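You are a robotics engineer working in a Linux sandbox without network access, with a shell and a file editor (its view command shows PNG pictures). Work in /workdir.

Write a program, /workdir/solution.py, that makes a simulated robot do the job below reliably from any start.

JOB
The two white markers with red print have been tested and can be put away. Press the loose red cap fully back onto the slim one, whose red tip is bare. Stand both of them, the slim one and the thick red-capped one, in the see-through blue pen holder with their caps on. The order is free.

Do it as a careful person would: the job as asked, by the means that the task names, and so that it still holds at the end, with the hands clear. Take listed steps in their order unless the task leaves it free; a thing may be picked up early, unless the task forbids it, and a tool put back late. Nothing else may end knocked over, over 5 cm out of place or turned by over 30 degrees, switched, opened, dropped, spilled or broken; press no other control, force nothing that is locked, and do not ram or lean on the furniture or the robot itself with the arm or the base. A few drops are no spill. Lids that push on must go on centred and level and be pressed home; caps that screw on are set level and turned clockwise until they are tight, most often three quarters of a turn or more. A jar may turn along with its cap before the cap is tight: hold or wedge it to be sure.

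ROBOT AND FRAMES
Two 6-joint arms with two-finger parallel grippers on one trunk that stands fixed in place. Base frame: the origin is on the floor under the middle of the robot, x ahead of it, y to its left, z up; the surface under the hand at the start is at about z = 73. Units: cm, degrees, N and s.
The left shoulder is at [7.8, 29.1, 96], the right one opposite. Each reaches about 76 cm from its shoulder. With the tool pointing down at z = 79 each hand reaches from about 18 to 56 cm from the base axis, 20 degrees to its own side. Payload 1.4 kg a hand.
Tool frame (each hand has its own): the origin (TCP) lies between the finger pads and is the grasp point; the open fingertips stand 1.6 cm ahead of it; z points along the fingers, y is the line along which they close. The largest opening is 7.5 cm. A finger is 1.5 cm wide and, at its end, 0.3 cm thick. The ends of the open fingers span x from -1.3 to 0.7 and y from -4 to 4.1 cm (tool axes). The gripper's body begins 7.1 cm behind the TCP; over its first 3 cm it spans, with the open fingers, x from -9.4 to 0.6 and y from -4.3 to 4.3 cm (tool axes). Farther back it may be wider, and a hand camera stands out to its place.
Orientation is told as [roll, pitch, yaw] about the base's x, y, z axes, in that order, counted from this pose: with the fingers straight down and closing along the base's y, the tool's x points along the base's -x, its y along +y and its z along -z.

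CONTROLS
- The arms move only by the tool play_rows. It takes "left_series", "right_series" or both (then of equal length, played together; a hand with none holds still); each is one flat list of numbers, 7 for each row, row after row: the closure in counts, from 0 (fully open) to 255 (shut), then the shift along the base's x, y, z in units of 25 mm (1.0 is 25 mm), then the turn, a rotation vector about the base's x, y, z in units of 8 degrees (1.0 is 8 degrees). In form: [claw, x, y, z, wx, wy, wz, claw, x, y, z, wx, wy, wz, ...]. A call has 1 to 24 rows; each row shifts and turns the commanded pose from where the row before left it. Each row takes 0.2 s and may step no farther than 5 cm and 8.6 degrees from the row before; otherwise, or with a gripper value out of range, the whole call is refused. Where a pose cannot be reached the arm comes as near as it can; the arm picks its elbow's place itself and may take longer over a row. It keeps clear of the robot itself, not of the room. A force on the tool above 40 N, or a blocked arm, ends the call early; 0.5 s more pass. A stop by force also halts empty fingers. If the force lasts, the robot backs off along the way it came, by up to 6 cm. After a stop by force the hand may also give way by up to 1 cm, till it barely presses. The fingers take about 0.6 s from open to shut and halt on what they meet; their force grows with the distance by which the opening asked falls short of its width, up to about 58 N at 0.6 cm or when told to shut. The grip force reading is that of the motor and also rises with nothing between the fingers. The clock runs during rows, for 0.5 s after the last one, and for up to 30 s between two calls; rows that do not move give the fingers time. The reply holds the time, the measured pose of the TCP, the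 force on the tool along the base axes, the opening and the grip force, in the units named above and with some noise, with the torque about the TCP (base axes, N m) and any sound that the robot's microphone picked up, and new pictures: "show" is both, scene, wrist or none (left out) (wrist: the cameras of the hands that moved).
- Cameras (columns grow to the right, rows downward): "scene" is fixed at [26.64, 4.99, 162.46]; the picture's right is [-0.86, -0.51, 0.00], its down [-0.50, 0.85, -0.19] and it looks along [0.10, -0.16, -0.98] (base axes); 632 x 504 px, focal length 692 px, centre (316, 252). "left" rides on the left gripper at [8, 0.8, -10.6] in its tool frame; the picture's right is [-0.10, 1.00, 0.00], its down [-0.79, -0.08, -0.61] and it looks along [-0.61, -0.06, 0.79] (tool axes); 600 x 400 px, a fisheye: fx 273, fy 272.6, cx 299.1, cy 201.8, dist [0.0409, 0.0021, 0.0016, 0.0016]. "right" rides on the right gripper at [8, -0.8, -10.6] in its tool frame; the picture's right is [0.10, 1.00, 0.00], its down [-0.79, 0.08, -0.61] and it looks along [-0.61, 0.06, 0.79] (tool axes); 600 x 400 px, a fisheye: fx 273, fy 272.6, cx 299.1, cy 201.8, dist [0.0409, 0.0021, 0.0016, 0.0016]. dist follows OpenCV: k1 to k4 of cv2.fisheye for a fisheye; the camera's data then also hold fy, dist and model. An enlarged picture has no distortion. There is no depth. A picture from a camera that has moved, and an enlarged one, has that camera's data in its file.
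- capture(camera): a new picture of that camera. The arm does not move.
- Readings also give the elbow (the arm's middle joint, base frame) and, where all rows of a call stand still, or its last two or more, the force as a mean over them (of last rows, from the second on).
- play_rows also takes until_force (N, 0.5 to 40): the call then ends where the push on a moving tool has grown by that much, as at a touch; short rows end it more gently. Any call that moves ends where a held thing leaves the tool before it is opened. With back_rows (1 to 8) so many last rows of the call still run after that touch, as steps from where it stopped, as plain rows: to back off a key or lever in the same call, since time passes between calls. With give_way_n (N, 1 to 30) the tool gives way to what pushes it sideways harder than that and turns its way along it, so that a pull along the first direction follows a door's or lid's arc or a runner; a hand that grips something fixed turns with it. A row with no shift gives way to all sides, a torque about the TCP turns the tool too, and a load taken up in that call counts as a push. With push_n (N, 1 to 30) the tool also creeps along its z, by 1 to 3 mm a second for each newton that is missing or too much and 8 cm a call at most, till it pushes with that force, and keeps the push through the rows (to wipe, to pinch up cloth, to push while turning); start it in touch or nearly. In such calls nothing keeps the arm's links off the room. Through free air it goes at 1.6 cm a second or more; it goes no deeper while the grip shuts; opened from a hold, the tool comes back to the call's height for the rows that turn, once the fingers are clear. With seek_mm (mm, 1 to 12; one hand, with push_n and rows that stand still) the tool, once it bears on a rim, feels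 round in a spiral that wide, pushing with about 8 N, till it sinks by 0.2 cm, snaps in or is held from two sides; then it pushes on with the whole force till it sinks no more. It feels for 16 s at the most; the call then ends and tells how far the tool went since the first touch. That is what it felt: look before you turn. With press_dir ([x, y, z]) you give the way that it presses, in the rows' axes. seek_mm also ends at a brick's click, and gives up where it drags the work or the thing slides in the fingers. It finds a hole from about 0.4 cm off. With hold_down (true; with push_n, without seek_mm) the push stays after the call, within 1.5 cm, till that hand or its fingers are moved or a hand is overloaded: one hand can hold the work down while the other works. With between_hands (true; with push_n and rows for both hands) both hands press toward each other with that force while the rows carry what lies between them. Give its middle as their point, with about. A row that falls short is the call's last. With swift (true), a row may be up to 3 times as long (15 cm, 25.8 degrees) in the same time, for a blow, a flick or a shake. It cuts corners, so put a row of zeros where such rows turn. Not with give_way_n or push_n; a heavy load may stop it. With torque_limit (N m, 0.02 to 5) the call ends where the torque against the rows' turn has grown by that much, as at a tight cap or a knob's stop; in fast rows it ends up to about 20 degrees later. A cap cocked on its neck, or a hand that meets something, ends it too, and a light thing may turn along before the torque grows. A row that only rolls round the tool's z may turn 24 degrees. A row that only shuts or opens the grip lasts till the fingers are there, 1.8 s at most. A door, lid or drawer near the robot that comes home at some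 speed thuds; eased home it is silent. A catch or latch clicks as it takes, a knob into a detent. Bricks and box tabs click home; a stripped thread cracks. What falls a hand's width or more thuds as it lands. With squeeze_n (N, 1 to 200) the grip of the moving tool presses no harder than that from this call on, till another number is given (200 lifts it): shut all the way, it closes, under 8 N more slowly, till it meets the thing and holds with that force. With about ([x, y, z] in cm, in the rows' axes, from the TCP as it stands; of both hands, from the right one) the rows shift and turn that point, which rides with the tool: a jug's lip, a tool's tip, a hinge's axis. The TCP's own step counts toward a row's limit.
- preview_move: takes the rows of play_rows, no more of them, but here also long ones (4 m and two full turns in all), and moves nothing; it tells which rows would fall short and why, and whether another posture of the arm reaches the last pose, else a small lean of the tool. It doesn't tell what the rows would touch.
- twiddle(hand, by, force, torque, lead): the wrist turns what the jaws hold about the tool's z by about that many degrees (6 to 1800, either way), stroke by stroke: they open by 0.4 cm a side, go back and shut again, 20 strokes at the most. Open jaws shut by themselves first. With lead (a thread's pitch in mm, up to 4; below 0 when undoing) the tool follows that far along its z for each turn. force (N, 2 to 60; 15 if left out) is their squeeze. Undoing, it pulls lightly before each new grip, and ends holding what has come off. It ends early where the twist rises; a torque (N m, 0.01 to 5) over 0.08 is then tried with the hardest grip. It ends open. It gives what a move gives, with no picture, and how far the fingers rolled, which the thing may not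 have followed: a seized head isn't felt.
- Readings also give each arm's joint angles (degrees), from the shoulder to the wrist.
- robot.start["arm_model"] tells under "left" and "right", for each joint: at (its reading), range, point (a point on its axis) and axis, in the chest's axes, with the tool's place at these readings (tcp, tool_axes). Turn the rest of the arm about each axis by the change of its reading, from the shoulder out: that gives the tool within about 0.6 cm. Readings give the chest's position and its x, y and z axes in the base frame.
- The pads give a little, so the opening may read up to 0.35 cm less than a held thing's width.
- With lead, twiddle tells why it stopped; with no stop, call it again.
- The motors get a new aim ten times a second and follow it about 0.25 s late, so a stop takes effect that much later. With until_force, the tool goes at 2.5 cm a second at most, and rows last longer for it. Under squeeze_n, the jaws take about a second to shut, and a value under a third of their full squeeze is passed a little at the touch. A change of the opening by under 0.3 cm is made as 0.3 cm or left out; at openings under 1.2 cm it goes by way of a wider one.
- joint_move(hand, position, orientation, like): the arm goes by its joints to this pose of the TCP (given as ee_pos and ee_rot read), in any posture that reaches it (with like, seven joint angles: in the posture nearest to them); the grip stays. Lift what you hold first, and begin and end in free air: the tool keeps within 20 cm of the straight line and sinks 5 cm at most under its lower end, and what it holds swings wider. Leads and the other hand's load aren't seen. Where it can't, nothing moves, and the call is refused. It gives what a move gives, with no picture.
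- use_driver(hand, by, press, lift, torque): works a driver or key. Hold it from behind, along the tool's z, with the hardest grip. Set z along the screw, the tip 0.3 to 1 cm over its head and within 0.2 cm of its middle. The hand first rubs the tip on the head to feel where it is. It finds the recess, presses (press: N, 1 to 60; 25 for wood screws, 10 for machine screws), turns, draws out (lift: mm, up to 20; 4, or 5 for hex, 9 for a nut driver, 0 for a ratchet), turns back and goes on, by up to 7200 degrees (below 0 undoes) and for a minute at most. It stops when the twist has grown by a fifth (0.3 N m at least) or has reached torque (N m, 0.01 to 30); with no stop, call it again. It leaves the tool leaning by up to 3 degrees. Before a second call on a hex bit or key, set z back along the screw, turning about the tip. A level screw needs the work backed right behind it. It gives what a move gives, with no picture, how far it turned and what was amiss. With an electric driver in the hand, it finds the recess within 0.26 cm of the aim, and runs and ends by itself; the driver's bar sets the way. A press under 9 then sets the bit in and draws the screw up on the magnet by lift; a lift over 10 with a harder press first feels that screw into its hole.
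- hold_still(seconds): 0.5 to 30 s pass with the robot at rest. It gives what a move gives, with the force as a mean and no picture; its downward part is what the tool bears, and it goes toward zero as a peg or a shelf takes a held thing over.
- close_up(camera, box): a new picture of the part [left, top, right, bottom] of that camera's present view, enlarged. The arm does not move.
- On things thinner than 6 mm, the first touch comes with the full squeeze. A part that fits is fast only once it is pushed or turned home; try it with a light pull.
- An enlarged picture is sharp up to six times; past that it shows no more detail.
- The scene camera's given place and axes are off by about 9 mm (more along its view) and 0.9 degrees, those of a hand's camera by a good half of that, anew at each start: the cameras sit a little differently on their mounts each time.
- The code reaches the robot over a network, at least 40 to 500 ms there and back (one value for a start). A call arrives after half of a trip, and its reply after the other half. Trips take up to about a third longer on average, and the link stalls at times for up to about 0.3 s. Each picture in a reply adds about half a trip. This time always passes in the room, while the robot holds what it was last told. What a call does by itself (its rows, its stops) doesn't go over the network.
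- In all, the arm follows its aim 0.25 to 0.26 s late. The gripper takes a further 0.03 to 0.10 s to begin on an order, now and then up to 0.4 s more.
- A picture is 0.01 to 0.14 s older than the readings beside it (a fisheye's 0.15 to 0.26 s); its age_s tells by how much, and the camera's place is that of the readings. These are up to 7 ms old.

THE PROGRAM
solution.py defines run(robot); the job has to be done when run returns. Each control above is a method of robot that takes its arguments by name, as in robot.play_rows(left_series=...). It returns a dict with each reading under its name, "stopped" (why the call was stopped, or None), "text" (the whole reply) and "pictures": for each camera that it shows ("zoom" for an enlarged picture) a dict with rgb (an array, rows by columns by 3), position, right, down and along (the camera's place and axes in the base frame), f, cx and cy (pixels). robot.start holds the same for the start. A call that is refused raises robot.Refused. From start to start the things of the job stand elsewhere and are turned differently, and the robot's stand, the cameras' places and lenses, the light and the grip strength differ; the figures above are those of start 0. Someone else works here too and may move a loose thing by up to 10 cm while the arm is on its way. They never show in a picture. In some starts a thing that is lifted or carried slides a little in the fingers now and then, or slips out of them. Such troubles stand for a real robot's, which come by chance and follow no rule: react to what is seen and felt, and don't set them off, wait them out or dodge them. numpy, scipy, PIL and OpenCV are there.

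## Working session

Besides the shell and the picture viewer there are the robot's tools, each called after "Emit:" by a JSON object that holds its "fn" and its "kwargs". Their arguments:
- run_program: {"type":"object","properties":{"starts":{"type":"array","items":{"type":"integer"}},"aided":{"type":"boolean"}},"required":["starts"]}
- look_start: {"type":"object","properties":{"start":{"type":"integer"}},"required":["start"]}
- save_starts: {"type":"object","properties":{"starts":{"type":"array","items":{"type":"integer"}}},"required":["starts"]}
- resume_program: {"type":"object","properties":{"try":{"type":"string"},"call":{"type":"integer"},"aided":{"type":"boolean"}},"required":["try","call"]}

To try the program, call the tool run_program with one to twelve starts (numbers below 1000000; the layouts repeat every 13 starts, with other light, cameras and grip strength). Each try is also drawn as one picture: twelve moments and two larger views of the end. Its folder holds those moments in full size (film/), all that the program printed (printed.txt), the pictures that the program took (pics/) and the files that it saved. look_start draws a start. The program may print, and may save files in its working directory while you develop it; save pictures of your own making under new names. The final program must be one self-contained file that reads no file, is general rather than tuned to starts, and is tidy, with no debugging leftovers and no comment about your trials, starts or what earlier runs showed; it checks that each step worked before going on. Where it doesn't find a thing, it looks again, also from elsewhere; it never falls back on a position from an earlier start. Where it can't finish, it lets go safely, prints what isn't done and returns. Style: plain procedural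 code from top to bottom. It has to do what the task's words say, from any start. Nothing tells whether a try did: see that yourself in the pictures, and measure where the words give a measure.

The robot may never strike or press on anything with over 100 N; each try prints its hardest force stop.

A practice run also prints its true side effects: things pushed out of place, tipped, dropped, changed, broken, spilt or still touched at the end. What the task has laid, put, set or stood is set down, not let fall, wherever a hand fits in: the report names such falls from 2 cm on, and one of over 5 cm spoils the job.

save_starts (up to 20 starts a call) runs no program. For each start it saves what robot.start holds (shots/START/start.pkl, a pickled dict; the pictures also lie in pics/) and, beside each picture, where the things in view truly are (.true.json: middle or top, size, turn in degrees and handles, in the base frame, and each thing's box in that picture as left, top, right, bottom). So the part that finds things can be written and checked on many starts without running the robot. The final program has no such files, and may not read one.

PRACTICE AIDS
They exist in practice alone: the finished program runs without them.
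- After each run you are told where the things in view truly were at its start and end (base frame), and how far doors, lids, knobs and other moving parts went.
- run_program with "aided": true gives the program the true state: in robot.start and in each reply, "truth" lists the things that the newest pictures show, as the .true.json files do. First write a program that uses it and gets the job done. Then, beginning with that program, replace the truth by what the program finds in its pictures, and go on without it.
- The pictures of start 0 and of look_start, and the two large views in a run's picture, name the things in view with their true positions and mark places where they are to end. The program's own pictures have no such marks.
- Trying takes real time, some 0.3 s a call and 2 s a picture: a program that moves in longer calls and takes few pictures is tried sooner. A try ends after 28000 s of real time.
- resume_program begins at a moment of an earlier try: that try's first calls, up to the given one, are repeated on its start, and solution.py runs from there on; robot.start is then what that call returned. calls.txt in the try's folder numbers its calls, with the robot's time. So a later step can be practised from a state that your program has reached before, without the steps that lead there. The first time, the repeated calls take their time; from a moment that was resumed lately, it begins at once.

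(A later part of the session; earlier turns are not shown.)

```bash
cd /workdir && cat src/c_motion.py src/d_look.py
```

```text
# ---------------------------------------------------------------- the arms

PAD = np.array([-0.3, 0.0, 1.0])  # tool frame: where the fingertips hold a round thing
OPENING = 4.0  # of the fingers, to take a thing or let it go
SAG = 1.5  # a hand may hang this much lower than it reads
BLOCKED = 3.0  # a hand that trails its aim by more than this is held up


def link_angles(arm, pose):
    """The six angles of the arm's links for a pose of the tool; NaN out of reach."""
    p, R = pose
    wrist = p + R @ arm["wrist"] - arm["base"]
    bearing = np.arctan2(wrist[1], wrist[0])
    out = np.array([np.cos(bearing), np.sin(bearing), 0.0])
    z = R[:, 2]
    pitch = np.arctan2(z @ out, z[2]) % (2 * np.pi)
    upper, fore, last = arm["links"]
    r, h = wrist @ out - arm["shoulder"] - last * np.sin(pitch), wrist[2] - last * np.cos(pitch)
    d = np.hypot(r, h)
    if not abs(upper - fore) < d < upper + fore:
        return np.full(6, np.nan)
    shoulder = np.arctan2(r, h) - np.arccos((upper ** 2 + d ** 2 - fore ** 2) / (2 * upper * d))
    elbow = np.pi - np.arccos((upper ** 2 + fore ** 2 - d ** 2) / (2 * upper * fore))
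    unrolled = out * np.cos(pitch) - UP * np.sin(pitch)
    swing = np.arcsin(np.clip(z[1] * out[0] - z[0] * out[1], -1, 1))
    roll = np.arctan2(-unrolled @ R[:, 1], unrolled @ R[:, 0])
    return np.degrees([bearing, shoulder, elbow, pitch - shoulder - elbow, swing, roll])


def make_arm(start, hand):
    model = start["arm_model"][hand]
    chest, origin = np.array(start["chest axes"]).T, np.array(start["chest position"])
    points = np.array(model["point"])[JOINTS] @ chest.T + origin
    axes = unit(np.array(model["axis"])[JOINTS] @ chest.T)
    pose = chest @ model["tcp"] + origin, Rotation.from_matrix(chest @ np.array(model["tool_axes"]).T).as_matrix()
    wrist, z = points[5] + axes[5] * ((points[4] - points[5]) @ axes[5]), pose[1][:, 2]
    arm = {"at": np.array(model["at"])[JOINTS], "range": np.array(model["range"])[JOINTS], "points": points,
           "axes": axes, "pose": pose, "wrist": pose[1].T @ (wrist - pose[0]),
           "base": np.r_[points[0, :2], points[1, 2]], "shoulder": np.linalg.norm((points[1] - points[0])[:2]),
           "links": np.linalg.norm(np.diff([points[1], points[2], points[3], wrist], axis=0), axis=1),
           "sign": np.sign([axes[0, 2], 1, 1, 1, axes[4] @ np.cross(z, axes[1]), axes[5] @ z])}
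    arm["zero"] = arm["at"] - arm["sign"] * link_angles(arm, pose)
    return arm


def joints_for(hand, pose):
    arm = state["arm"][hand]
    return arm["zero"] + arm["sign"] * link_angles(arm, pose)


def chain(hand, joints):
    """The tool's pose at these joint angles, and each joint's place and axis."""
    arm = state["arm"][hand]
    turns = Rotation.from_rotvec(arm["axes"] * np.radians(joints - arm["at"])[:, None]).as_matrix()
    R, t, points, axes = np.eye(3), np.zeros(3), [], []
    for point, axis, Q in zip(arm["points"], arm["axes"], turns):
        points.append(R @ point + t)
        axes.append(R @ axis)
        R, t = R @ Q, t + R @ (point - Q @ point)
    return (R @ arm["pose"][0] + t, R @ arm["pose"][1]), np.array(points), np.array(axes)


def joint_margin(hand, pose):
    """Degrees to the nearest joint limit. An almost straight elbow counts for less, since it has little reach to give."""
    joints, limits = joints_for(hand, pose), state["arm"][hand]["range"]
    margins = np.r_[joints - limits[:, 0], limits[:, 1] - joints, ((joints[2] - limits[2, 0]) / 12) ** 2 - 4]
    return -99.0 if np.isnan(margins).any() else float(margins.min())


def hand_pose(hand):
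    reply = state["reply"]
    R = Rotation.from_euler("xyz", reply[hand + "_ee_rot"], degrees=True).as_matrix() @ DOWN
    return np.array(reply[hand + "_ee_pos"], float), R


def joint_lag(hand):
    """By how much each joint's aim leads the joint."""
    return joints_for(hand, state["aim"][hand]) - joints_for(hand, hand_pose(hand))


def nudged(hand, pose, degrees):
    """The pose with each joint turned on by so much."""
    joints = joints_for(hand, pose)
    if np.isnan(joints).any():
        return pose
    (p0, R0), (p, R) = chain(hand, joints)[0], chain(hand, joints + degrees)[0]
    return pose[0] + p - p0, R @ R0.T @ pose[1]


def finger_gap(hand):
    return float(state["reply"][hand + "_finger_gap"])


def in_hand(hand):
    """The held thing in the base frame."""
    return to_base(state["held"][hand], hand_pose(hand))


def pinched_at(held):
    """How far from its foot the fingers have a thing."""
    return (PAD - held["foot"]) @ held["axis"]


def hangs(hand):
    """Does the hand have a marker by the end of its cap? Then it has to keep it plumb."""
    return bool(state["held"][hand]) and pinched_at(state["held"][hand]) > NECK


def raised(pose, height):
    return pose[0] + UP * height, pose[1]


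def drawn_back(pose, distance):
    return pose[0] - distance * pose[1][:, 2], pose[1]


def other_hand(hand):
    return HANDS[1 - HANDS.index(hand)]


# ---------------------------------------------------------------- keeping clear

def hand_spheres(gap, held=None):
    """The hand as spheres (x, y, z, radius) in the tool frame; the first two are the fingertips."""
    finger = [(-0.3, 1.0, 0.3), (0.0, -0.5, 0.5), (-1.2, -0.5, 0.5), (-0.1, -2.3, 0.75), (-2.6, -2.3, 0.6),
              (-0.4, -4.2, 1.05), (-2.6, -4.2, 1.0), (-4.8, -4.2, 0.9)] + [(x, -6.1, 1.3) for x in (-0.6, -3.1, -5.6, -8.1)]
    spheres = [(x, side * (gap / 2 + r), z, r) for x, z, r in finger for side in (-1, 1)]
    spheres += [(x, y, -8.4, 1.5) for x in (-0.8, -3.2, -5.6, -8.0) for y in (-2.9, 0, 2.9)]
    spheres += [(-4.4, 0, -12, 3.5), (-4.4, 0, -16.6, 5), (-4.4, 0, -23, 6), (2, 0, -12.5, 1.3), (5, 0, -12, 1.3), (8.6, 0, -11.4, 2.4)]
    if held:
        spheres += [(*along(held, s), RADIUS[held["name"]]) for s in np.linspace(0.5, LENGTH[held["name"]] - 0.5, 7)]
    return np.array(spheres)


def placed_spheres(spheres, pose):
    return pose[0] + spheres[:, :3] @ pose[1].T, spheres[:, 3]


def arm_spheres(hand, pose, spheres):
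    """The hand's spheres placed at a pose, with more for the forearm and the wrist."""
    points, radii = placed_spheres(spheres, pose)
    places = chain(hand, np.nan_to_num(joints_for(hand, pose)))[1]
    return np.r_[points, np.linspace(places[2], places[3], 5), places[4:5]], np.r_[radii, 7.5, 7.5, 7.5, 6.5, 5.5, 6.0]


def outside(out, over):
    """The distance to a block for points so far out from its side and over its top."""
    return np.where((out > 0) & (over > 0), np.hypot(out, over), np.maximum(out, over))


def clearance(points, radii, ignore=None):
    """The least distance from these spheres to the robot's plate, the wall, the holder and the job's things."""
    distances = [outside(points[:, 0] - PLATE_EDGE, points[:, 2] - PLATE_TOP), points[:, 1] - RIGHT_LIMIT]
    if state["holder"]:
        top = state["holder"]["top"]
        distances.append(outside(np.linalg.norm((points - top)[:, :2], axis=1) - HOLDER_RADIUS, points[:, 2] - RIM))
        for offset in state["stored"].values():
            distances.append(segment_distance(points, top + offset, top + offset + 1.7 * UP) - 2.0)
    for name, thing in state["things"].items():
        if name != ignore:
            distances.append(segment_distance(points, *ends(thing)) - RADIUS[name])
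    return float(np.min(np.array(distances) - radii))


def distance_between(first, second):
    """The least distance between two sets of placed spheres."""
    return float(np.min(np.linalg.norm(first[0][:, None] - second[0], axis=2) - first[1][:, None] - second[1]))


# ---------------------------------------------------------------- moving

def take_aim(hand):
    """Reckon the aim anew from where the hand is, as at the start and after a stop."""
    state["aim"][hand], state["slack"][hand] = hand_pose(hand), np.array([-SLACK, SLACK]) / 2


def trailing(hand):
    """How far the hand is from its aim."""
    return float(np.linalg.norm(state["aim"][hand][0] - hand_pose(hand)[0]))


def play(hand, poses, rest=0, **options):
    """Take the aim through these poses, a row for each. False if the arm stopped short or lost what it held."""
    rows, (p0, R0) = [], state["aim"][hand]
    for p, R in poses:
        rows.append([state["claw"][hand], *((p - p0) / 2.5), *(turn_vector(R @ R0.T) / 8)])
        p0, R0 = p, R
    rows += [[state["claw"][hand], 0, 0, 0, 0, 0, 0]] * rest
    for i in range(0, len(rows), 24):
        series = [float(v) for row in rows[i:i + 24] for v in row]
        reply = state["reply"] = state["robot"].play_rows(**{hand + "_series": series}, **options)
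        state["snapped"] |= "snap" in reply["text"]
        state["aim"][hand] = poses[min(i + 24, len(poses)) - 1] if poses else (p0, R0)
        debug_reply(hand, reply)
        dropped = [side for side in HANDS if state["held"][side] and finger_gap(side) < 0.6]
        for side in dropped:
            state["held"][side] = None
            debug("DROPPED", side)
        if reply["stopped"] or "out of reach" in reply["text"]:
            take_aim(hand)
            return False
        if dropped:
            return False
    return True


def line(start, end, step):
    """Poses along the straight line from start to end, at most step apart."""
    shift, swing = end[0] - start[0], turn_vector(end[1] @ start[1].T)
    n = int(max(np.linalg.norm(shift) / step, np.linalg.norm(swing) / 6)) + 1
    return [(start[0] + shift * i / n, Rotation.from_rotvec(np.radians(swing) * i / n).as_matrix() @ start[1])
            for i in range(1, n + 1)]


def relax(hand):
    """Stop pressing on what the hand touches."""
    return play(hand, line(state["aim"][hand], nudged(hand, hand_pose(hand), state["slack"][hand].mean(0)), 1.0))


def steer(hand, pose, step=1.0):
    """Move the hand straight to the pose. False if it is out of reach or something is in the way.

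    Friction holds a joint until its aim leads it by the slack, which differs between the two ways of turning.
    The slack is taken up first, and measured anew from how the joints followed."""
    start, lag, (low, high) = hand_pose(hand), joint_lag(hand), state["slack"][hand]
    before = joints_for(hand, start)
    way = joints_for(hand, pose) - before
    if np.isnan(way + lag).any():
        return False
    lead = np.where(way > 0.05, high, np.where(way < -0.05, low, np.clip(lag, low, high)))
    aims = line(state["aim"][hand], nudged(hand, start, lead), 3.0) if np.abs(lead - lag).max() > 0.3 else []
    if not play(hand, aims + [nudged(hand, stop, lead) for stop in line(start, pose, step)]):
        return False
    if trailing(hand) > BLOCKED:
        debug("BLOCKED steer", trailing(hand))
        relax(hand)
        return False
    moved, lag = joints_for(hand, hand_pose(hand)) - before, joint_lag(hand)
    state["slack"][hand] = np.array([np.fmin(np.where(moved < -0.1, lag, low), lag), np.fmax(np.where(moved > 0.1, lag, high), lag)])
    debug_steer(hand, pose, start)
    return True


def settle(hand, pose, tolerance=0.15, tries=3):
    """Steer the hand till it is at the pose. False if something is in the way."""
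    for _ in range(tries):
        p, R = hand_pose(hand)
        if np.linalg.norm(pose[0] - p) < tolerance and np.linalg.norm(turn_vector(pose[1] @ R.T)) < 8 * tolerance:
            break
        if not steer(hand, pose):
            return False
    return True


def rise(hand, height, step=1.5):
    return steer(hand, raised(hand_pose(hand), height), step)


def lower(hand, pose, beyond, axis=UP, step=0.4):
    """Go down the axis to the pose and at most `beyond` farther, till something bears the hand.

    Returns how far above the pose the hand came to rest; None if the arm was stopped."""
    height, held_up, free_slack = (hand_pose(hand)[0] - pose[0]) @ axis, 0.0, state["slack"][hand]
    while height > 0.15 - beyond and held_up < (1.1 if height < 0.6 else 1.8) * step:
        if not steer(hand, (pose[0] + max(height - step, -beyond) * axis, pose[1])):
            return None
        before, height = height, (hand_pose(hand)[0] - pose[0]) @ axis
        held_up = max(0.0, held_up + 0.7 * min(step, before + beyond) - max(0.0, before - height))
        if held_up == 0:
            free_slack = state["slack"][hand]
    state["slack"][hand] = free_slack
    return float(height)


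def push(hand, pose, point, force):
    """Aim so far beyond the pose that the hand, held up there, presses at the point with that force (N)."""
    _, places, axes = chain(hand, joints_for(hand, hand_pose(hand)))
    twist = np.degrees(np.cross(axes, (point - places) / 100) @ force / STIFFNESS)
    low, high = state["slack"][hand]
    return play(hand, line(state["aim"][hand], nudged(hand, pose, twist + low + (high - low) * ramp(twist, -0.3, 0.3)), 1.0))


def set_opening(hand, gap):
    """The fingers go to this opening with the hand's next move."""
    state["claw"][hand] = 255 * max(0.0, 1 - gap / 7.5)


def grip(hand, gap, squeeze=200):
    """Open the fingers to gap, or shut them with 0."""
    set_opening(hand, gap)
    play(hand, [], 2, squeeze_n=squeeze)


def joint_path(hand, poses):
    """Row-sized steps from pose to pose, even in the joints; None if one is out of reach."""
    path = []
    for a, b in zip(poses, poses[1:]):
        qa, qb = joints_for(hand, a), joints_for(hand, b)
        if np.isnan(qa + qb).any():
            return None
        if np.abs(qb - qa).max() < 0.01:
            continue
        n = int(max(np.abs(qb - qa).max() / 9, np.linalg.norm(b[0] - a[0]) / 3.5)) + 1
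        while True:
            leg = [chain(hand, qa + (qb - qa) * i / n)[0] for i in range(1, n)] + [b]
            if all(np.linalg.norm(d[0] - c[0]) < 3.8 and np.trace(d[1] @ c[1].T) > 1 + 2 * np.cos(np.radians(8.4))
                   for c, d in zip([a] + leg, leg)):
                break
            n += 1 + n // 10
        path += leg
    return path


def lifted(hand, pose, spheres, floor):
    """The pose raised till all of the hand is above floor, drawn toward the shoulder if reach needs it."""
    points, radii = placed_spheres(spheres, pose)
    p, R = raised(pose, max(0.0, floor - np.min(points[:, 2] - radii)))
    inward = unit(across(state["arm"][hand]["base"] - p, UP))
    options = [(p + inward * d, R) for d in (0, 2, 4, 7, 10, 14, -3, -6)]
    return next((o for o in options if joint_margin(hand, o) > 0), pose)


def parking_pose(hand):
    side, held = LEFTWARD[hand], state["held"][hand]
    if hangs(hand):
        return placing_pose(held, np.array([34.0, side * 8.0, DESK + 9]), UP, heading(90 - side * 65.0))
    place = [31.0, side * 24.0, 88.0] if held else [25.0, side * 30.0, 95.0]
    return np.array(place), turn([0, 1, 0], -10) @ DOWN


def travel(hand, goal):
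    """Go to a pose over the things on the desk, by the shortest of a few ways that keeps clear."""
    if joint_margin(hand, goal) < 0:
        return False
    start, other = state["aim"][hand], other_hand(hand)
    spheres = hand_spheres(max(finger_gap(hand), 7.5 * (1 - state["claw"][hand] / 255)), state["held"][hand])
    neighbour = arm_spheres(other, hand_pose(other), hand_spheres(finger_gap(other), state["held"][other]))

    def room(pose):
        points, radii = placed_spheres(spheres, pose)
        return np.array([clearance(points - SAG * UP, radii), distance_between(arm_spheres(hand, pose, spheres), neighbour),
                         np.min(points[:, 2] - radii) - DESK - 6])

    wanted = np.minimum(3.0, np.minimum(room(start), room(goal)) - 0.3)
    best, best_room = None, -np.inf
    for floor, detour in [(9, 0), (13, 0), (18, 0), (24, 0), (18, 1)]:
        stops = [start, lifted(hand, start, spheres, DESK + floor)] + [raised(parking_pose(hand), 6)] * detour
        path = joint_path(hand, stops + [lifted(hand, goal, spheres, DESK + floor), goal])
        if path is not None:
            spare = min(np.min(room(pose) - wanted) for pose in [start] + path)
            if spare > best_room:
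                best, best_room = path, spare
            if spare >= 0:
                break
    debug("travel", hand, goal[0], "rows", best and len(best), "spare", best_room)
    if best_room < -1.5 or not play(hand, best):
        return False
    debug("   travel lag", trailing(hand))
    if trailing(hand) > BLOCKED:
        debug("BLOCKED travel", trailing(hand))
        play(hand, ([start] + best)[-2:-6:-1])
        take_aim(hand)
        return False
    if len(best) > 1:
        last_way = joints_for(hand, best[-1]) - joints_for(hand, best[-2])
        width = np.clip(np.diff(state["slack"][hand], axis=0)[0], 0.5 * SLACK, 2 * SLACK)
        state["slack"][hand] = np.nan_to_num(joint_lag(hand) + width * (np.array([[0], [1]]) - ramp(last_way, -0.5, 0.5)))
    return True


def park(hand):
    if not state["held"][hand]:
        set_opening(hand, max(OPENING, finger_gap(hand)))
    if np.linalg.norm(state["aim"][hand][0] - parking_pose(hand)[0]) > 1 and not travel(hand, parking_pose(hand)):
        rise(hand, 5)
        travel(hand, parking_pose(hand))


# ---------------------------------------------------------------- looking

def mounted_view(camera, picture):
    """The view of a new picture, from where its camera truly sits."""
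    view = make_view(picture)
    if camera in HANDS:
        view["position"] += hand_pose(camera)[1] @ state["mount"][camera]
    return view


def look(camera):
    reply = state["robot"].capture(camera=camera)
    debug_count(reply)
    return mounted_view(camera, reply["pictures"][camera])


def camera_view(camera, pose=None):
    """A camera's data as it stands now, or with its hand at that pose."""
    view = state["cameras"][camera]
    if camera not in HANDS:
        return view
    (p, R), (offset, axes) = pose or hand_pose(camera), state["lens"][camera]
    right, down, ahead = axes @ R.T
    return dict(view, position=p + R @ offset, right=right, down=down, along=ahead)


def look_closely(camera, points, margin):
    """An enlarged view of these points, with margin (cm) all round; the plain view if they fill it."""
    view, points = camera_view(camera), np.array(points)
    pixels, size = project(view, points), np.array(view["rgb"].shape[1::-1])
    pad = margin / pixel_size(view, points.mean(0))
    low, high = np.maximum(pixels.min(0) - pad, 0), np.minimum(pixels.max(0) + pad, size)
    if np.min(high - low) < 12 or np.max(high - low) > 330:
        return look(camera)
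    reply = state["robot"].close_up(camera=camera, box=[int(v) for v in (*low, *high)])
    debug_count(reply)
    return mounted_view(camera, reply["pictures"]["zoom"])


def viewing_pose(hand, target, bearing, slope, distance):
    """The pose from which the hand's camera sees the target along that bearing, looking down at that slope."""
    def sight(degrees):
        return heading(bearing) * np.cos(np.radians(degrees)) - UP * np.sin(np.radians(degrees))

    offset, axes = state["lens"][hand]
    ahead, right = sight(slope - 20), heading(bearing + 90)
    R = Rotation.from_matrix(np.array([right, np.cross(ahead, right), ahead]).T @ axes).as_matrix()
    return target - distance * sight(slope) - R @ offset, R


def on_desk(thing, view):
    """The thing slid along the line of sight to where it rests on the desk."""
    name, ray = thing["name"], middle(thing) - view["position"]
    height, axis = (LENGTH[name] / 2, UP) if stands(thing) else (RADIUS[name], unit(across(thing["axis"], UP)))
    centre = view["position"] + ray * (DESK + height - view["position"][2]) / ray[2]
    return make_thing(name, centre - axis * LENGTH[name] / 2, axis, thing["score"])


def is_taken(view, guess):
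    """Is the guess's red part just the sight of another thing that is known?"""
    pixel = project(view, along(guess, LENGTH[guess["name"]] - (0.4 if guess["name"] == "bare" else 2.1)))
    known = [ends(thing) for thing in state["things"].values()]
    known += [ends(in_hand(hand)) for hand in HANDS if state["held"][hand]]
    reaches = [1.3] * len(known)
    if state["stored"] and state["holder"]:
        known.append([state["holder"]["top"] - 8 * UP, state["holder"]["top"] + 2 * UP])
        reaches.append(HOLDER_RADIUS)
    return any(segment_distance(pixel, *project(view, line)) * pixel_size(view, line[1]) < reach
               for line, reach in zip(known, reaches))


def credit(view, fit):
    """The fit's score, made comparable between a standing cap and a lying one.

    From straight above, a standing cap's outline also fits into a lying cap; from aslant, the two may look alike."""
    steepness = unit(view["position"] - fit["foot"])[2]
    return fit["score"] + stands(fit) * (0.05 - 0.15 * ramp(steepness, 0.76, 0.84))


def find_thing(camera, view, name):
    """The thing as it lies or stands on the desk; None if this camera does not show it."""
    guesses = rough_guesses(view, name, False) + (rough_guesses(view, name, True) if name == "cap" else [])
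    guesses = [guess for guess in guesses if guess["score"] > 0.2 and not is_taken(view, guess)]
    fits = []
    for guess in sorted(guesses, key=lambda guess: -guess["score"])[:4]:
        if len(fits) >= (2 if name == "cap" else 1) and max(fit["score"] for fit in fits) > SURE:
            break
        close = look_closely(camera, ends(guess), 2.5)
        fit = fit_thing(close, guess, [0.6, 0.5, 0.8], [2 if stands(guess) else 6, 2], [0.4, 0.2, 0.1])
        fits.append(on_desk(mouth_first(close, fit) if name == "cap" and not stands(fit) else fit, close))
        if stands(fit):
            fits[-1]["clip"] = clip_direction(close, fit)
            debug("   clip", fits[-1]["clip"])
        debug("   find", camera, "rough", guess["score"], show(fits[-1]))
    return max((fit for fit in fits if fit["score"] > FOUND), key=lambda fit: credit(view, fit), default=None)


def find_holder(camera, view):
    for spot in blue_spots(view):
        close = look_closely(camera, [spot], 9)
        holder = fit_holder(close, spot, 4, 3 if camera in HANDS else 0.7)
        debug("   holder", holder)
        if holder["score"] > FOUND:
            ray = holder["top"] - close["position"]
            return dict(holder, top=holder["top"] + ray * (RIM - holder["top"][2]) / ray[2])
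    return None


def lookouts():
    """Poses from which the hands' cameras see the working part of the desk."""
    return [(hand, viewing_pose(hand, np.array([x, y, DESK]), bearing, 60, 32))
            for hand, x, y, bearing in [("right", 46, -12, 20), ("left", 46, 8, -25), ("right", 56, -8, 25), ("left", 54, 18, -10)]]


def note_things(camera, names):
    """Look for these things, and for the holder if it is missing. Returns the view and the names of those not seen."""
    view, missing = look(camera), []
    state["holder"] = state["holder"] or find_holder(camera, view)
    for name in names:
        known = state["things"].pop(name, None)
        thing = find_thing(camera, view, name)
        missing += [] if thing else [name]
        if thing or known:
            state["things"][name] = thing or known
    return view, missing


def survey(names, wanted):
    """Look for the holder and these things with the scene camera, then with the free hands' for wanted ones.

    That is for those that are missing, and for all after tries have failed, since the scene camera may mistake one."""
    for hand in HANDS:
        park(hand)
    state["things"], state["holder"] = {}, None
    view, missing = note_things("scene", names)
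    state["free"] = free_desk(view, state["things"].values())
    doubted = [name for name in wanted if name in missing or state["failures"] in (2, 3)]
    for hand, pose in lookouts():
        if (doubted or not state["holder"]) and not state["held"][hand] and travel(hand, pose):
            _, doubted = note_things(hand, doubted)
            park(hand)


def check_grip(hand, sideways=0.07):
    """Measure how the held thing sits in the fingers. False if it is not there."""
    if not state["held"][hand]:
        return False
    pose = hand_pose(hand)
    guess = to_base(state["held"][hand], pose)
    view = look_closely(hand, ends(guess), 2)
    span, depth, swing = ((0, CLIP), 0.1, 1) if guess["name"] == "cap" else (None, 0.2, 2)
    fit = fit_thing(view, guess, [0.6, sideways, depth], [6 * sideways, swing], [0.4, 0.2, 0.1, 0.05], pose[1][:, 1], span)
    debug("   grip", hand, state["held"][hand], "->", to_tool(fit, pose), "gap", finger_gap(hand))
    if fit["score"] > AS_EXPECTED:
        state["held"][hand] = to_tool(fit, pose)
    return fit["score"] > AS_EXPECTED


def offset_by_sights(sights, doubt):
    """How one upright thing is offset from another and how it leans from it, out of two views.

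    Each sight (line of sight, offset, lean) counts only across its line. doubt draws the lean toward none."""
    rows, offsets, leans = [], [], []
    for ray, offset, lean in sights:
        _, upward, sideways = frame(unit(ray), UP).T
        rows += [sideways, 0.3 * upward]
        offsets += [row @ offset for row in rows[-2:]]
        leans.append(sideways @ lean)
    offset = np.linalg.lstsq(np.array(rows), np.array(offsets), rcond=None)[0]
    lean = np.linalg.lstsq(np.r_[rows[::2], doubt * np.eye(3)], np.r_[leans, 0, 0, 0], rcond=None)[0]
    debug("   offset", offset, "resid", np.array(rows) @ offset - offsets, "tilts", np.degrees(leans), "lean", np.degrees(lean))
    return offset, lean
```

```bash
cd /workdir && cat src/e_plan.py
```

```text
# ---------------------------------------------------------------- choosing grips and places

def grip_at(name, s, slope, pad=PAD):
    """A thing in the tool frame, pinched at s, its axis turned by slope from the tool's x toward the wrist."""
    axis = np.array([np.cos(np.radians(slope)), 0.0, -np.sin(np.radians(slope))])
    return make_thing(name, pad - s * axis, axis)


def placing_pose(held, foot, axis, side):
    """The tool's pose that puts the held thing there, with the fingers closing along side."""
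    R = frame(axis, side) @ frame(held["axis"], [0, 1, 0]).T
    return foot - R @ held["foot"], R


def closing_sides(held, thing):
    """Directions in which the fingers may close on a thing on the desk, each with a cost."""
    if stands(thing):
        clip = thing.get("clip", UP)  # a cap that is pinched on its clip may shoot out
        return [(3 * ramp(abs(side @ clip), 0.4, 0.9) ** 2 + 0.5 * (side @ clip) ** 2, side) for side in heading(np.arange(0, 360, 10.0))]
    level = np.cross(thing["axis"], UP) * np.sign(held["axis"][0])
    return [((roll / 10) ** 2, turn(thing["axis"], roll) @ level) for roll in (0, -7, 7, -14, 14)]


def free_room(points):
    """The least distance from these points to where the desk is not bare."""
    cells = np.clip((2 * np.array(points)[:, :2] + [0, 100]).astype(int), 0, np.array(state["free"].shape) - 1)
    return float(state["free"][cells[:, 0], cells[:, 1]].min(initial=10))


def crowding(spheres, pose):
    """A cost for the hand's low parts coming near other things on the desk."""
    points, radii = placed_spheres(spheres, pose)
    return np.exp(-free_room(points[points[:, 2] - radii < DESK + 2.7]))


def nearness(hand, pose, spheres):
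    """A cost for the arm coming near the other one where that is parked."""
    other = other_hand(hand)
    parked = arm_spheres(other, parking_pose(other), hand_spheres(OPENING, state["held"][other]))
    return np.exp((5 - distance_between(arm_spheres(hand, raised(pose, 6), spheres), parked)) / 1.5)


def risk(hand, pose, rise, spheres, ignore=None):
    """How cramped the hand is at the pose, and its joints up to `rise` over it; infinite where it cannot be."""
    joints = joint_margin(hand, pose)
    if joints < 2:
        return np.inf
    points, radii = placed_spheres(spheres, pose)
    margins = np.array([(min(joints, joint_margin(hand, raised(pose, rise))) - 2) / 6,
                        (clearance(points, radii, ignore) - 0.2) / 1.3,
                        (np.min((points[:, 2] - radii)[6:]) - DESK - 0.2) / 0.8])
    return float(np.exp(-margins) @ [2, 4, 1]) if margins.min() > 0 else np.inf


def cheapest(options):
    """The option whose first item, its cost, is least; None if none is feasible. After failures the choice varies."""
    return min((option for option in options if option[0] < np.inf), default=None,
               key=lambda option: option[0] + 0.5 * state["failures"] * state["dice"].random())


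def best_grasp(thing, grips):
    """Of the grips (cost, hand, thing in the tool frame), the easiest here: cost, hand, grip and closing side."""
    spheres, options = hand_spheres(OPENING), []
    for later, hand, held in grips:
        for extra, side in closing_sides(held, thing):
            pose = placing_pose(held, thing["foot"], thing["axis"], side)
            cost = later + extra + risk(hand, pose, 7, spheres, thing["name"])
            if cost < np.inf:
                options.append((cost + 1.5 * crowding(spheres, pose) + nearness(hand, pose, spheres), hand, held, side))
    return cheapest(options)


def best_place(hand, grips):
    """Where to put the held thing down so that it can be taken with one of the grips: cost and tool pose."""
    held, spheres, options = state["held"][hand], hand_spheres(OPENING), []
    name = held["name"]
    standing = name == "cap" and abs(held["axis"][2]) > 0.5
    for centre in level_grid(np.arange(29, 47, 4.0), np.arange(-18, 19, 4.0), DESK).reshape(-1, 3):
        for axis in [UP] if standing else heading(np.arange(0, 360, 30.0)):
            thing = make_thing(name, centre if standing else centre + RADIUS[name] * UP - axis * LENGTH[name] / 2, axis)
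            points = np.linspace(*ends(thing), 6)
            room = min(free_room(points) + 1, clearance(points, np.zeros(6)))
            for extra, side in closing_sides(held, thing)[::2 if standing else 5] * (room > 1):
                pose = placing_pose(held, thing["foot"], axis, side)
                cost = risk(hand, pose, 5, spheres) + 2 * np.exp(1 - room / 1.5) + 2 * crowding(spheres, pose)
                cost += nearness(hand, pose, spheres) + np.linalg.norm(pose[0] - hand_pose(hand)[0]) / 200
                options.append((cost, pose, thing))
    ranked = []
    for cost, pose, thing in sorted((o for o in options if o[0] < np.inf), key=lambda option: option[0])[:120]:
        again = best_grasp(thing, grips)
        ranked.append((cost + (again[0] if again else 5 + angle(thing["axis"], [0, -1, 0]) / 30), pose))
    return cheapest(ranked)


def compartments(holder):
    """Offsets from the holder's axis to the middle of each of its empty compartments."""
    offsets = 2.46 * heading(holder["spin"] + (SPOKES + np.r_[SPOKES[1:], 360]) / 2)
    return [o for o in offsets if all(np.linalg.norm(o - used) > 1.8 for used in state["stored"].values())]


def insertions(hand, held, offsets):
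    """Ways to stand the held marker in one of these compartments: cost, its offset and the closing side."""
    spheres, options = hand_spheres(OPENING - 1), []
    inward = heading(-60.0 * LEFTWARD[hand])  # fingers that point this way leave room for the other hand to watch
    for offset in offsets:
        for side in heading(azimuth(inward) + np.arange(50, 131, 5.0)):
            pose = placing_pose(held, state["holder"]["top"] + offset - (RIM - HOLDER_FLOOR) * UP, UP, side)
            cost = risk(hand, pose, 17, spheres)
            if cost < np.inf:
                cost += 0.5 * risk(hand, drawn_back(pose, 5), 4, spheres) + 0.6 * (1 - pose[1][:, 2] @ inward)
                options.append((cost, offset, side))
    return options


def best_insertion(hand, held):
    """The easiest of the insertions. The first marker has to leave the fingers room for the second."""
    if state["stored"]:
        return cheapest(insertions(hand, held, compartments(state["holder"])))
    options = []
    for offset in compartments(state["holder"]):
        first = insertions(hand, held, [offset])
        state["stored"] = {held["name"]: offset}
        second = first and best_insertion(hand, held)
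        state["stored"] = {}
        options += [(cost + (second[0] if second else 20), offset, side) for cost, _, side in first]
    return cheapest(options)


def storing_grip(name):
    """The grip by the cap's end that lets a hand, if possible the left, stand the marker in the holder: cost, hand, grip."""
    grips = [(hand, grip_at(name, 12.3, slope, PAD - [0, 0, 0.3])) for hand in HANDS for slope in (156, 160, 164)]
    plans = [best_insertion(hand, held) for hand, held in grips]
    return cheapest((plan[0] + 4 * (hand == "right"), hand, held) for plan, (hand, held) in zip(plans, grips) if plan)


def moving_grips(thing):
    """Grips from above with which a free hand can move a thing to a better place."""
    name = thing["name"]
    holds = [(2.8, 100), (2.8, 112)] if stands(thing) else [(LENGTH[name] * part, slope) for part in (0.35, 0.5, 0.65)
                                                           for slope in (-15, 0, 20, 160, 180, 195)]
    return [(0.0, hand, grip_at(name, *hold)) for hand in HANDS if not state["held"][hand] for hold in holds]


def standing_grips(hand, name):
    """The grip near its middle that lets the hand hold a marker upright, with its upper end free."""
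    return [(0.0, hand, grip_at(name, 7.5, 20))]


def capping_grips():
    """Grips from above that let the left hand push the cap on."""
    return [(0.0, "left", grip_at("cap", 2.8, 112)), (0.3, "left", grip_at("cap", 2.8, 118))]


def righting_grips():
    """Slanting grips that let a free hand stand a lying cap on its mouth."""
    return [(0.0, hand, grip_at("cap", 3.4, 144)) for hand in HANDS if not state["held"][hand]]


def best_lookouts(hand, working_pose):
    """Two poses, well apart, from which the hand's camera watches the other hand work over the holder, with their cost."""
    worker, spheres, choices = other_hand(hand), hand_spheres(7.5), []
    busy = [arm_spheres(worker, raised(working_pose, -drop), hand_spheres(OPENING, state["held"][worker])) for drop in (0, 13)]
    ahead = unit(across(working_pose[1][:, 2], UP))
    for bearing in np.arange(-110, 111, 10.0):
        options = []
        for slope in (30, 38, 46, 54):
            for distance in (26, 30, 34, 40):
                pose = viewing_pose(hand, state["holder"]["top"], bearing, slope, distance)
                cost = risk(hand, pose, 0, spheres)
                if cost < np.inf:
                    room = min(distance_between(arm_spheres(hand, pose, spheres), arm) for arm in busy)
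                    cost += np.exp((3 - room) / 1.5) + (heading(bearing) @ ahead) ** 4 + distance / 30 + abs(slope - 42) / 40
                    options.append((cost if room > 3 else np.inf, bearing, pose))
        choices += filter(None, [cheapest(options)])
    return cheapest([(a[0] + b[0] + 0.6 / np.sin(np.radians(a[1] - b[1])) ** 2, a[2], b[2])
                     for a in choices for b in choices if 20 <= a[1] - b[1] <= 120])


def upright_poses(hand, height):
    """Poses in which the hand holds its marker upright, so high over the desk: cost, spot, closing side and pose."""
    marker, spheres, options = state["held"][hand], hand_spheres(OPENING), []
    if pinched_at(marker) > SHOULDER - 1.2:  # the fingers are where the other hand has to work
        return []
    for spot in level_grid(np.arange(27, 40, 2.0), LEFTWARD[hand] * np.arange(-10, 9, 2.0), DESK + height).reshape(-1, 3):
        for side in heading(-90 - LEFTWARD[hand] * np.arange(108, 121, 4.0)):
            pose = placing_pose(marker, spot, UP, side)
            cost = risk(hand, pose, 4, spheres)
            if cost < np.inf:
                options.append((cost + 3 * np.exp(-clearance(*arm_spheres(hand, pose, spheres[:0])) / 1.5), spot, side, pose))
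    return options


def cramping(hand, pose, other_pose, spheres):
    """A cost for the hands and the arms coming near each other at these poses."""
    hands = distance_between(placed_spheres(spheres, pose), placed_spheres(spheres, other_pose))
    arms = distance_between(arm_spheres(hand, pose, spheres[:0]), arm_spheres(other_hand(hand), other_pose, spheres[:0]))
    return 2 * np.exp(-hands) + np.exp((6 - arms) / 2)


def best_capping():
    """Where the right hand stands the marker and how the left brings the cap: cost, spot and both closing sides."""
    spheres, options = hand_spheres(1.2), []
    for cost, spot, marker_side, below in upright_poses("right", 0):
        cost += np.exp(1.5 - free_room([spot])) + 0.5 * np.exp(-free_room([below[0] + below[1] @ [-9.4, 0, -7.1]]) / 2)
        for cap_side in heading(np.arange(-55, -29, 5.0)):
            above = placing_pose(state["held"]["left"], spot + SHOULDER * UP, UP, cap_side)
            cramped = risk("left", above, 8, spheres) + cramping("right", below, above, spheres)
            options.append((cost + cramped, spot, marker_side, cap_side))
    return cheapest(options)


def best_handover(taker, held):
    """How the other hand offers its marker for that grip: cost, the giver's pose and the taker's closing side."""
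    giver, spheres, options = other_hand(taker), hand_spheres(OPENING), []
    for cost, spot, _, below in upright_poses(giver, 6.5):
        cost += risk(giver, drawn_back(below, 5), 0, spheres)
        for side in heading(90 - LEFTWARD[taker] * np.arange(70, 111, 10.0)) if cost < np.inf else []:
            above = placing_pose(held, spot, UP, side)
            reaching = risk(taker, above, 0, spheres) + risk(taker, drawn_back(above, 8), 0, spheres)
            options.append((cost + reaching + cramping(giver, below, above, spheres), below, side))
    return cheapest(options)
```

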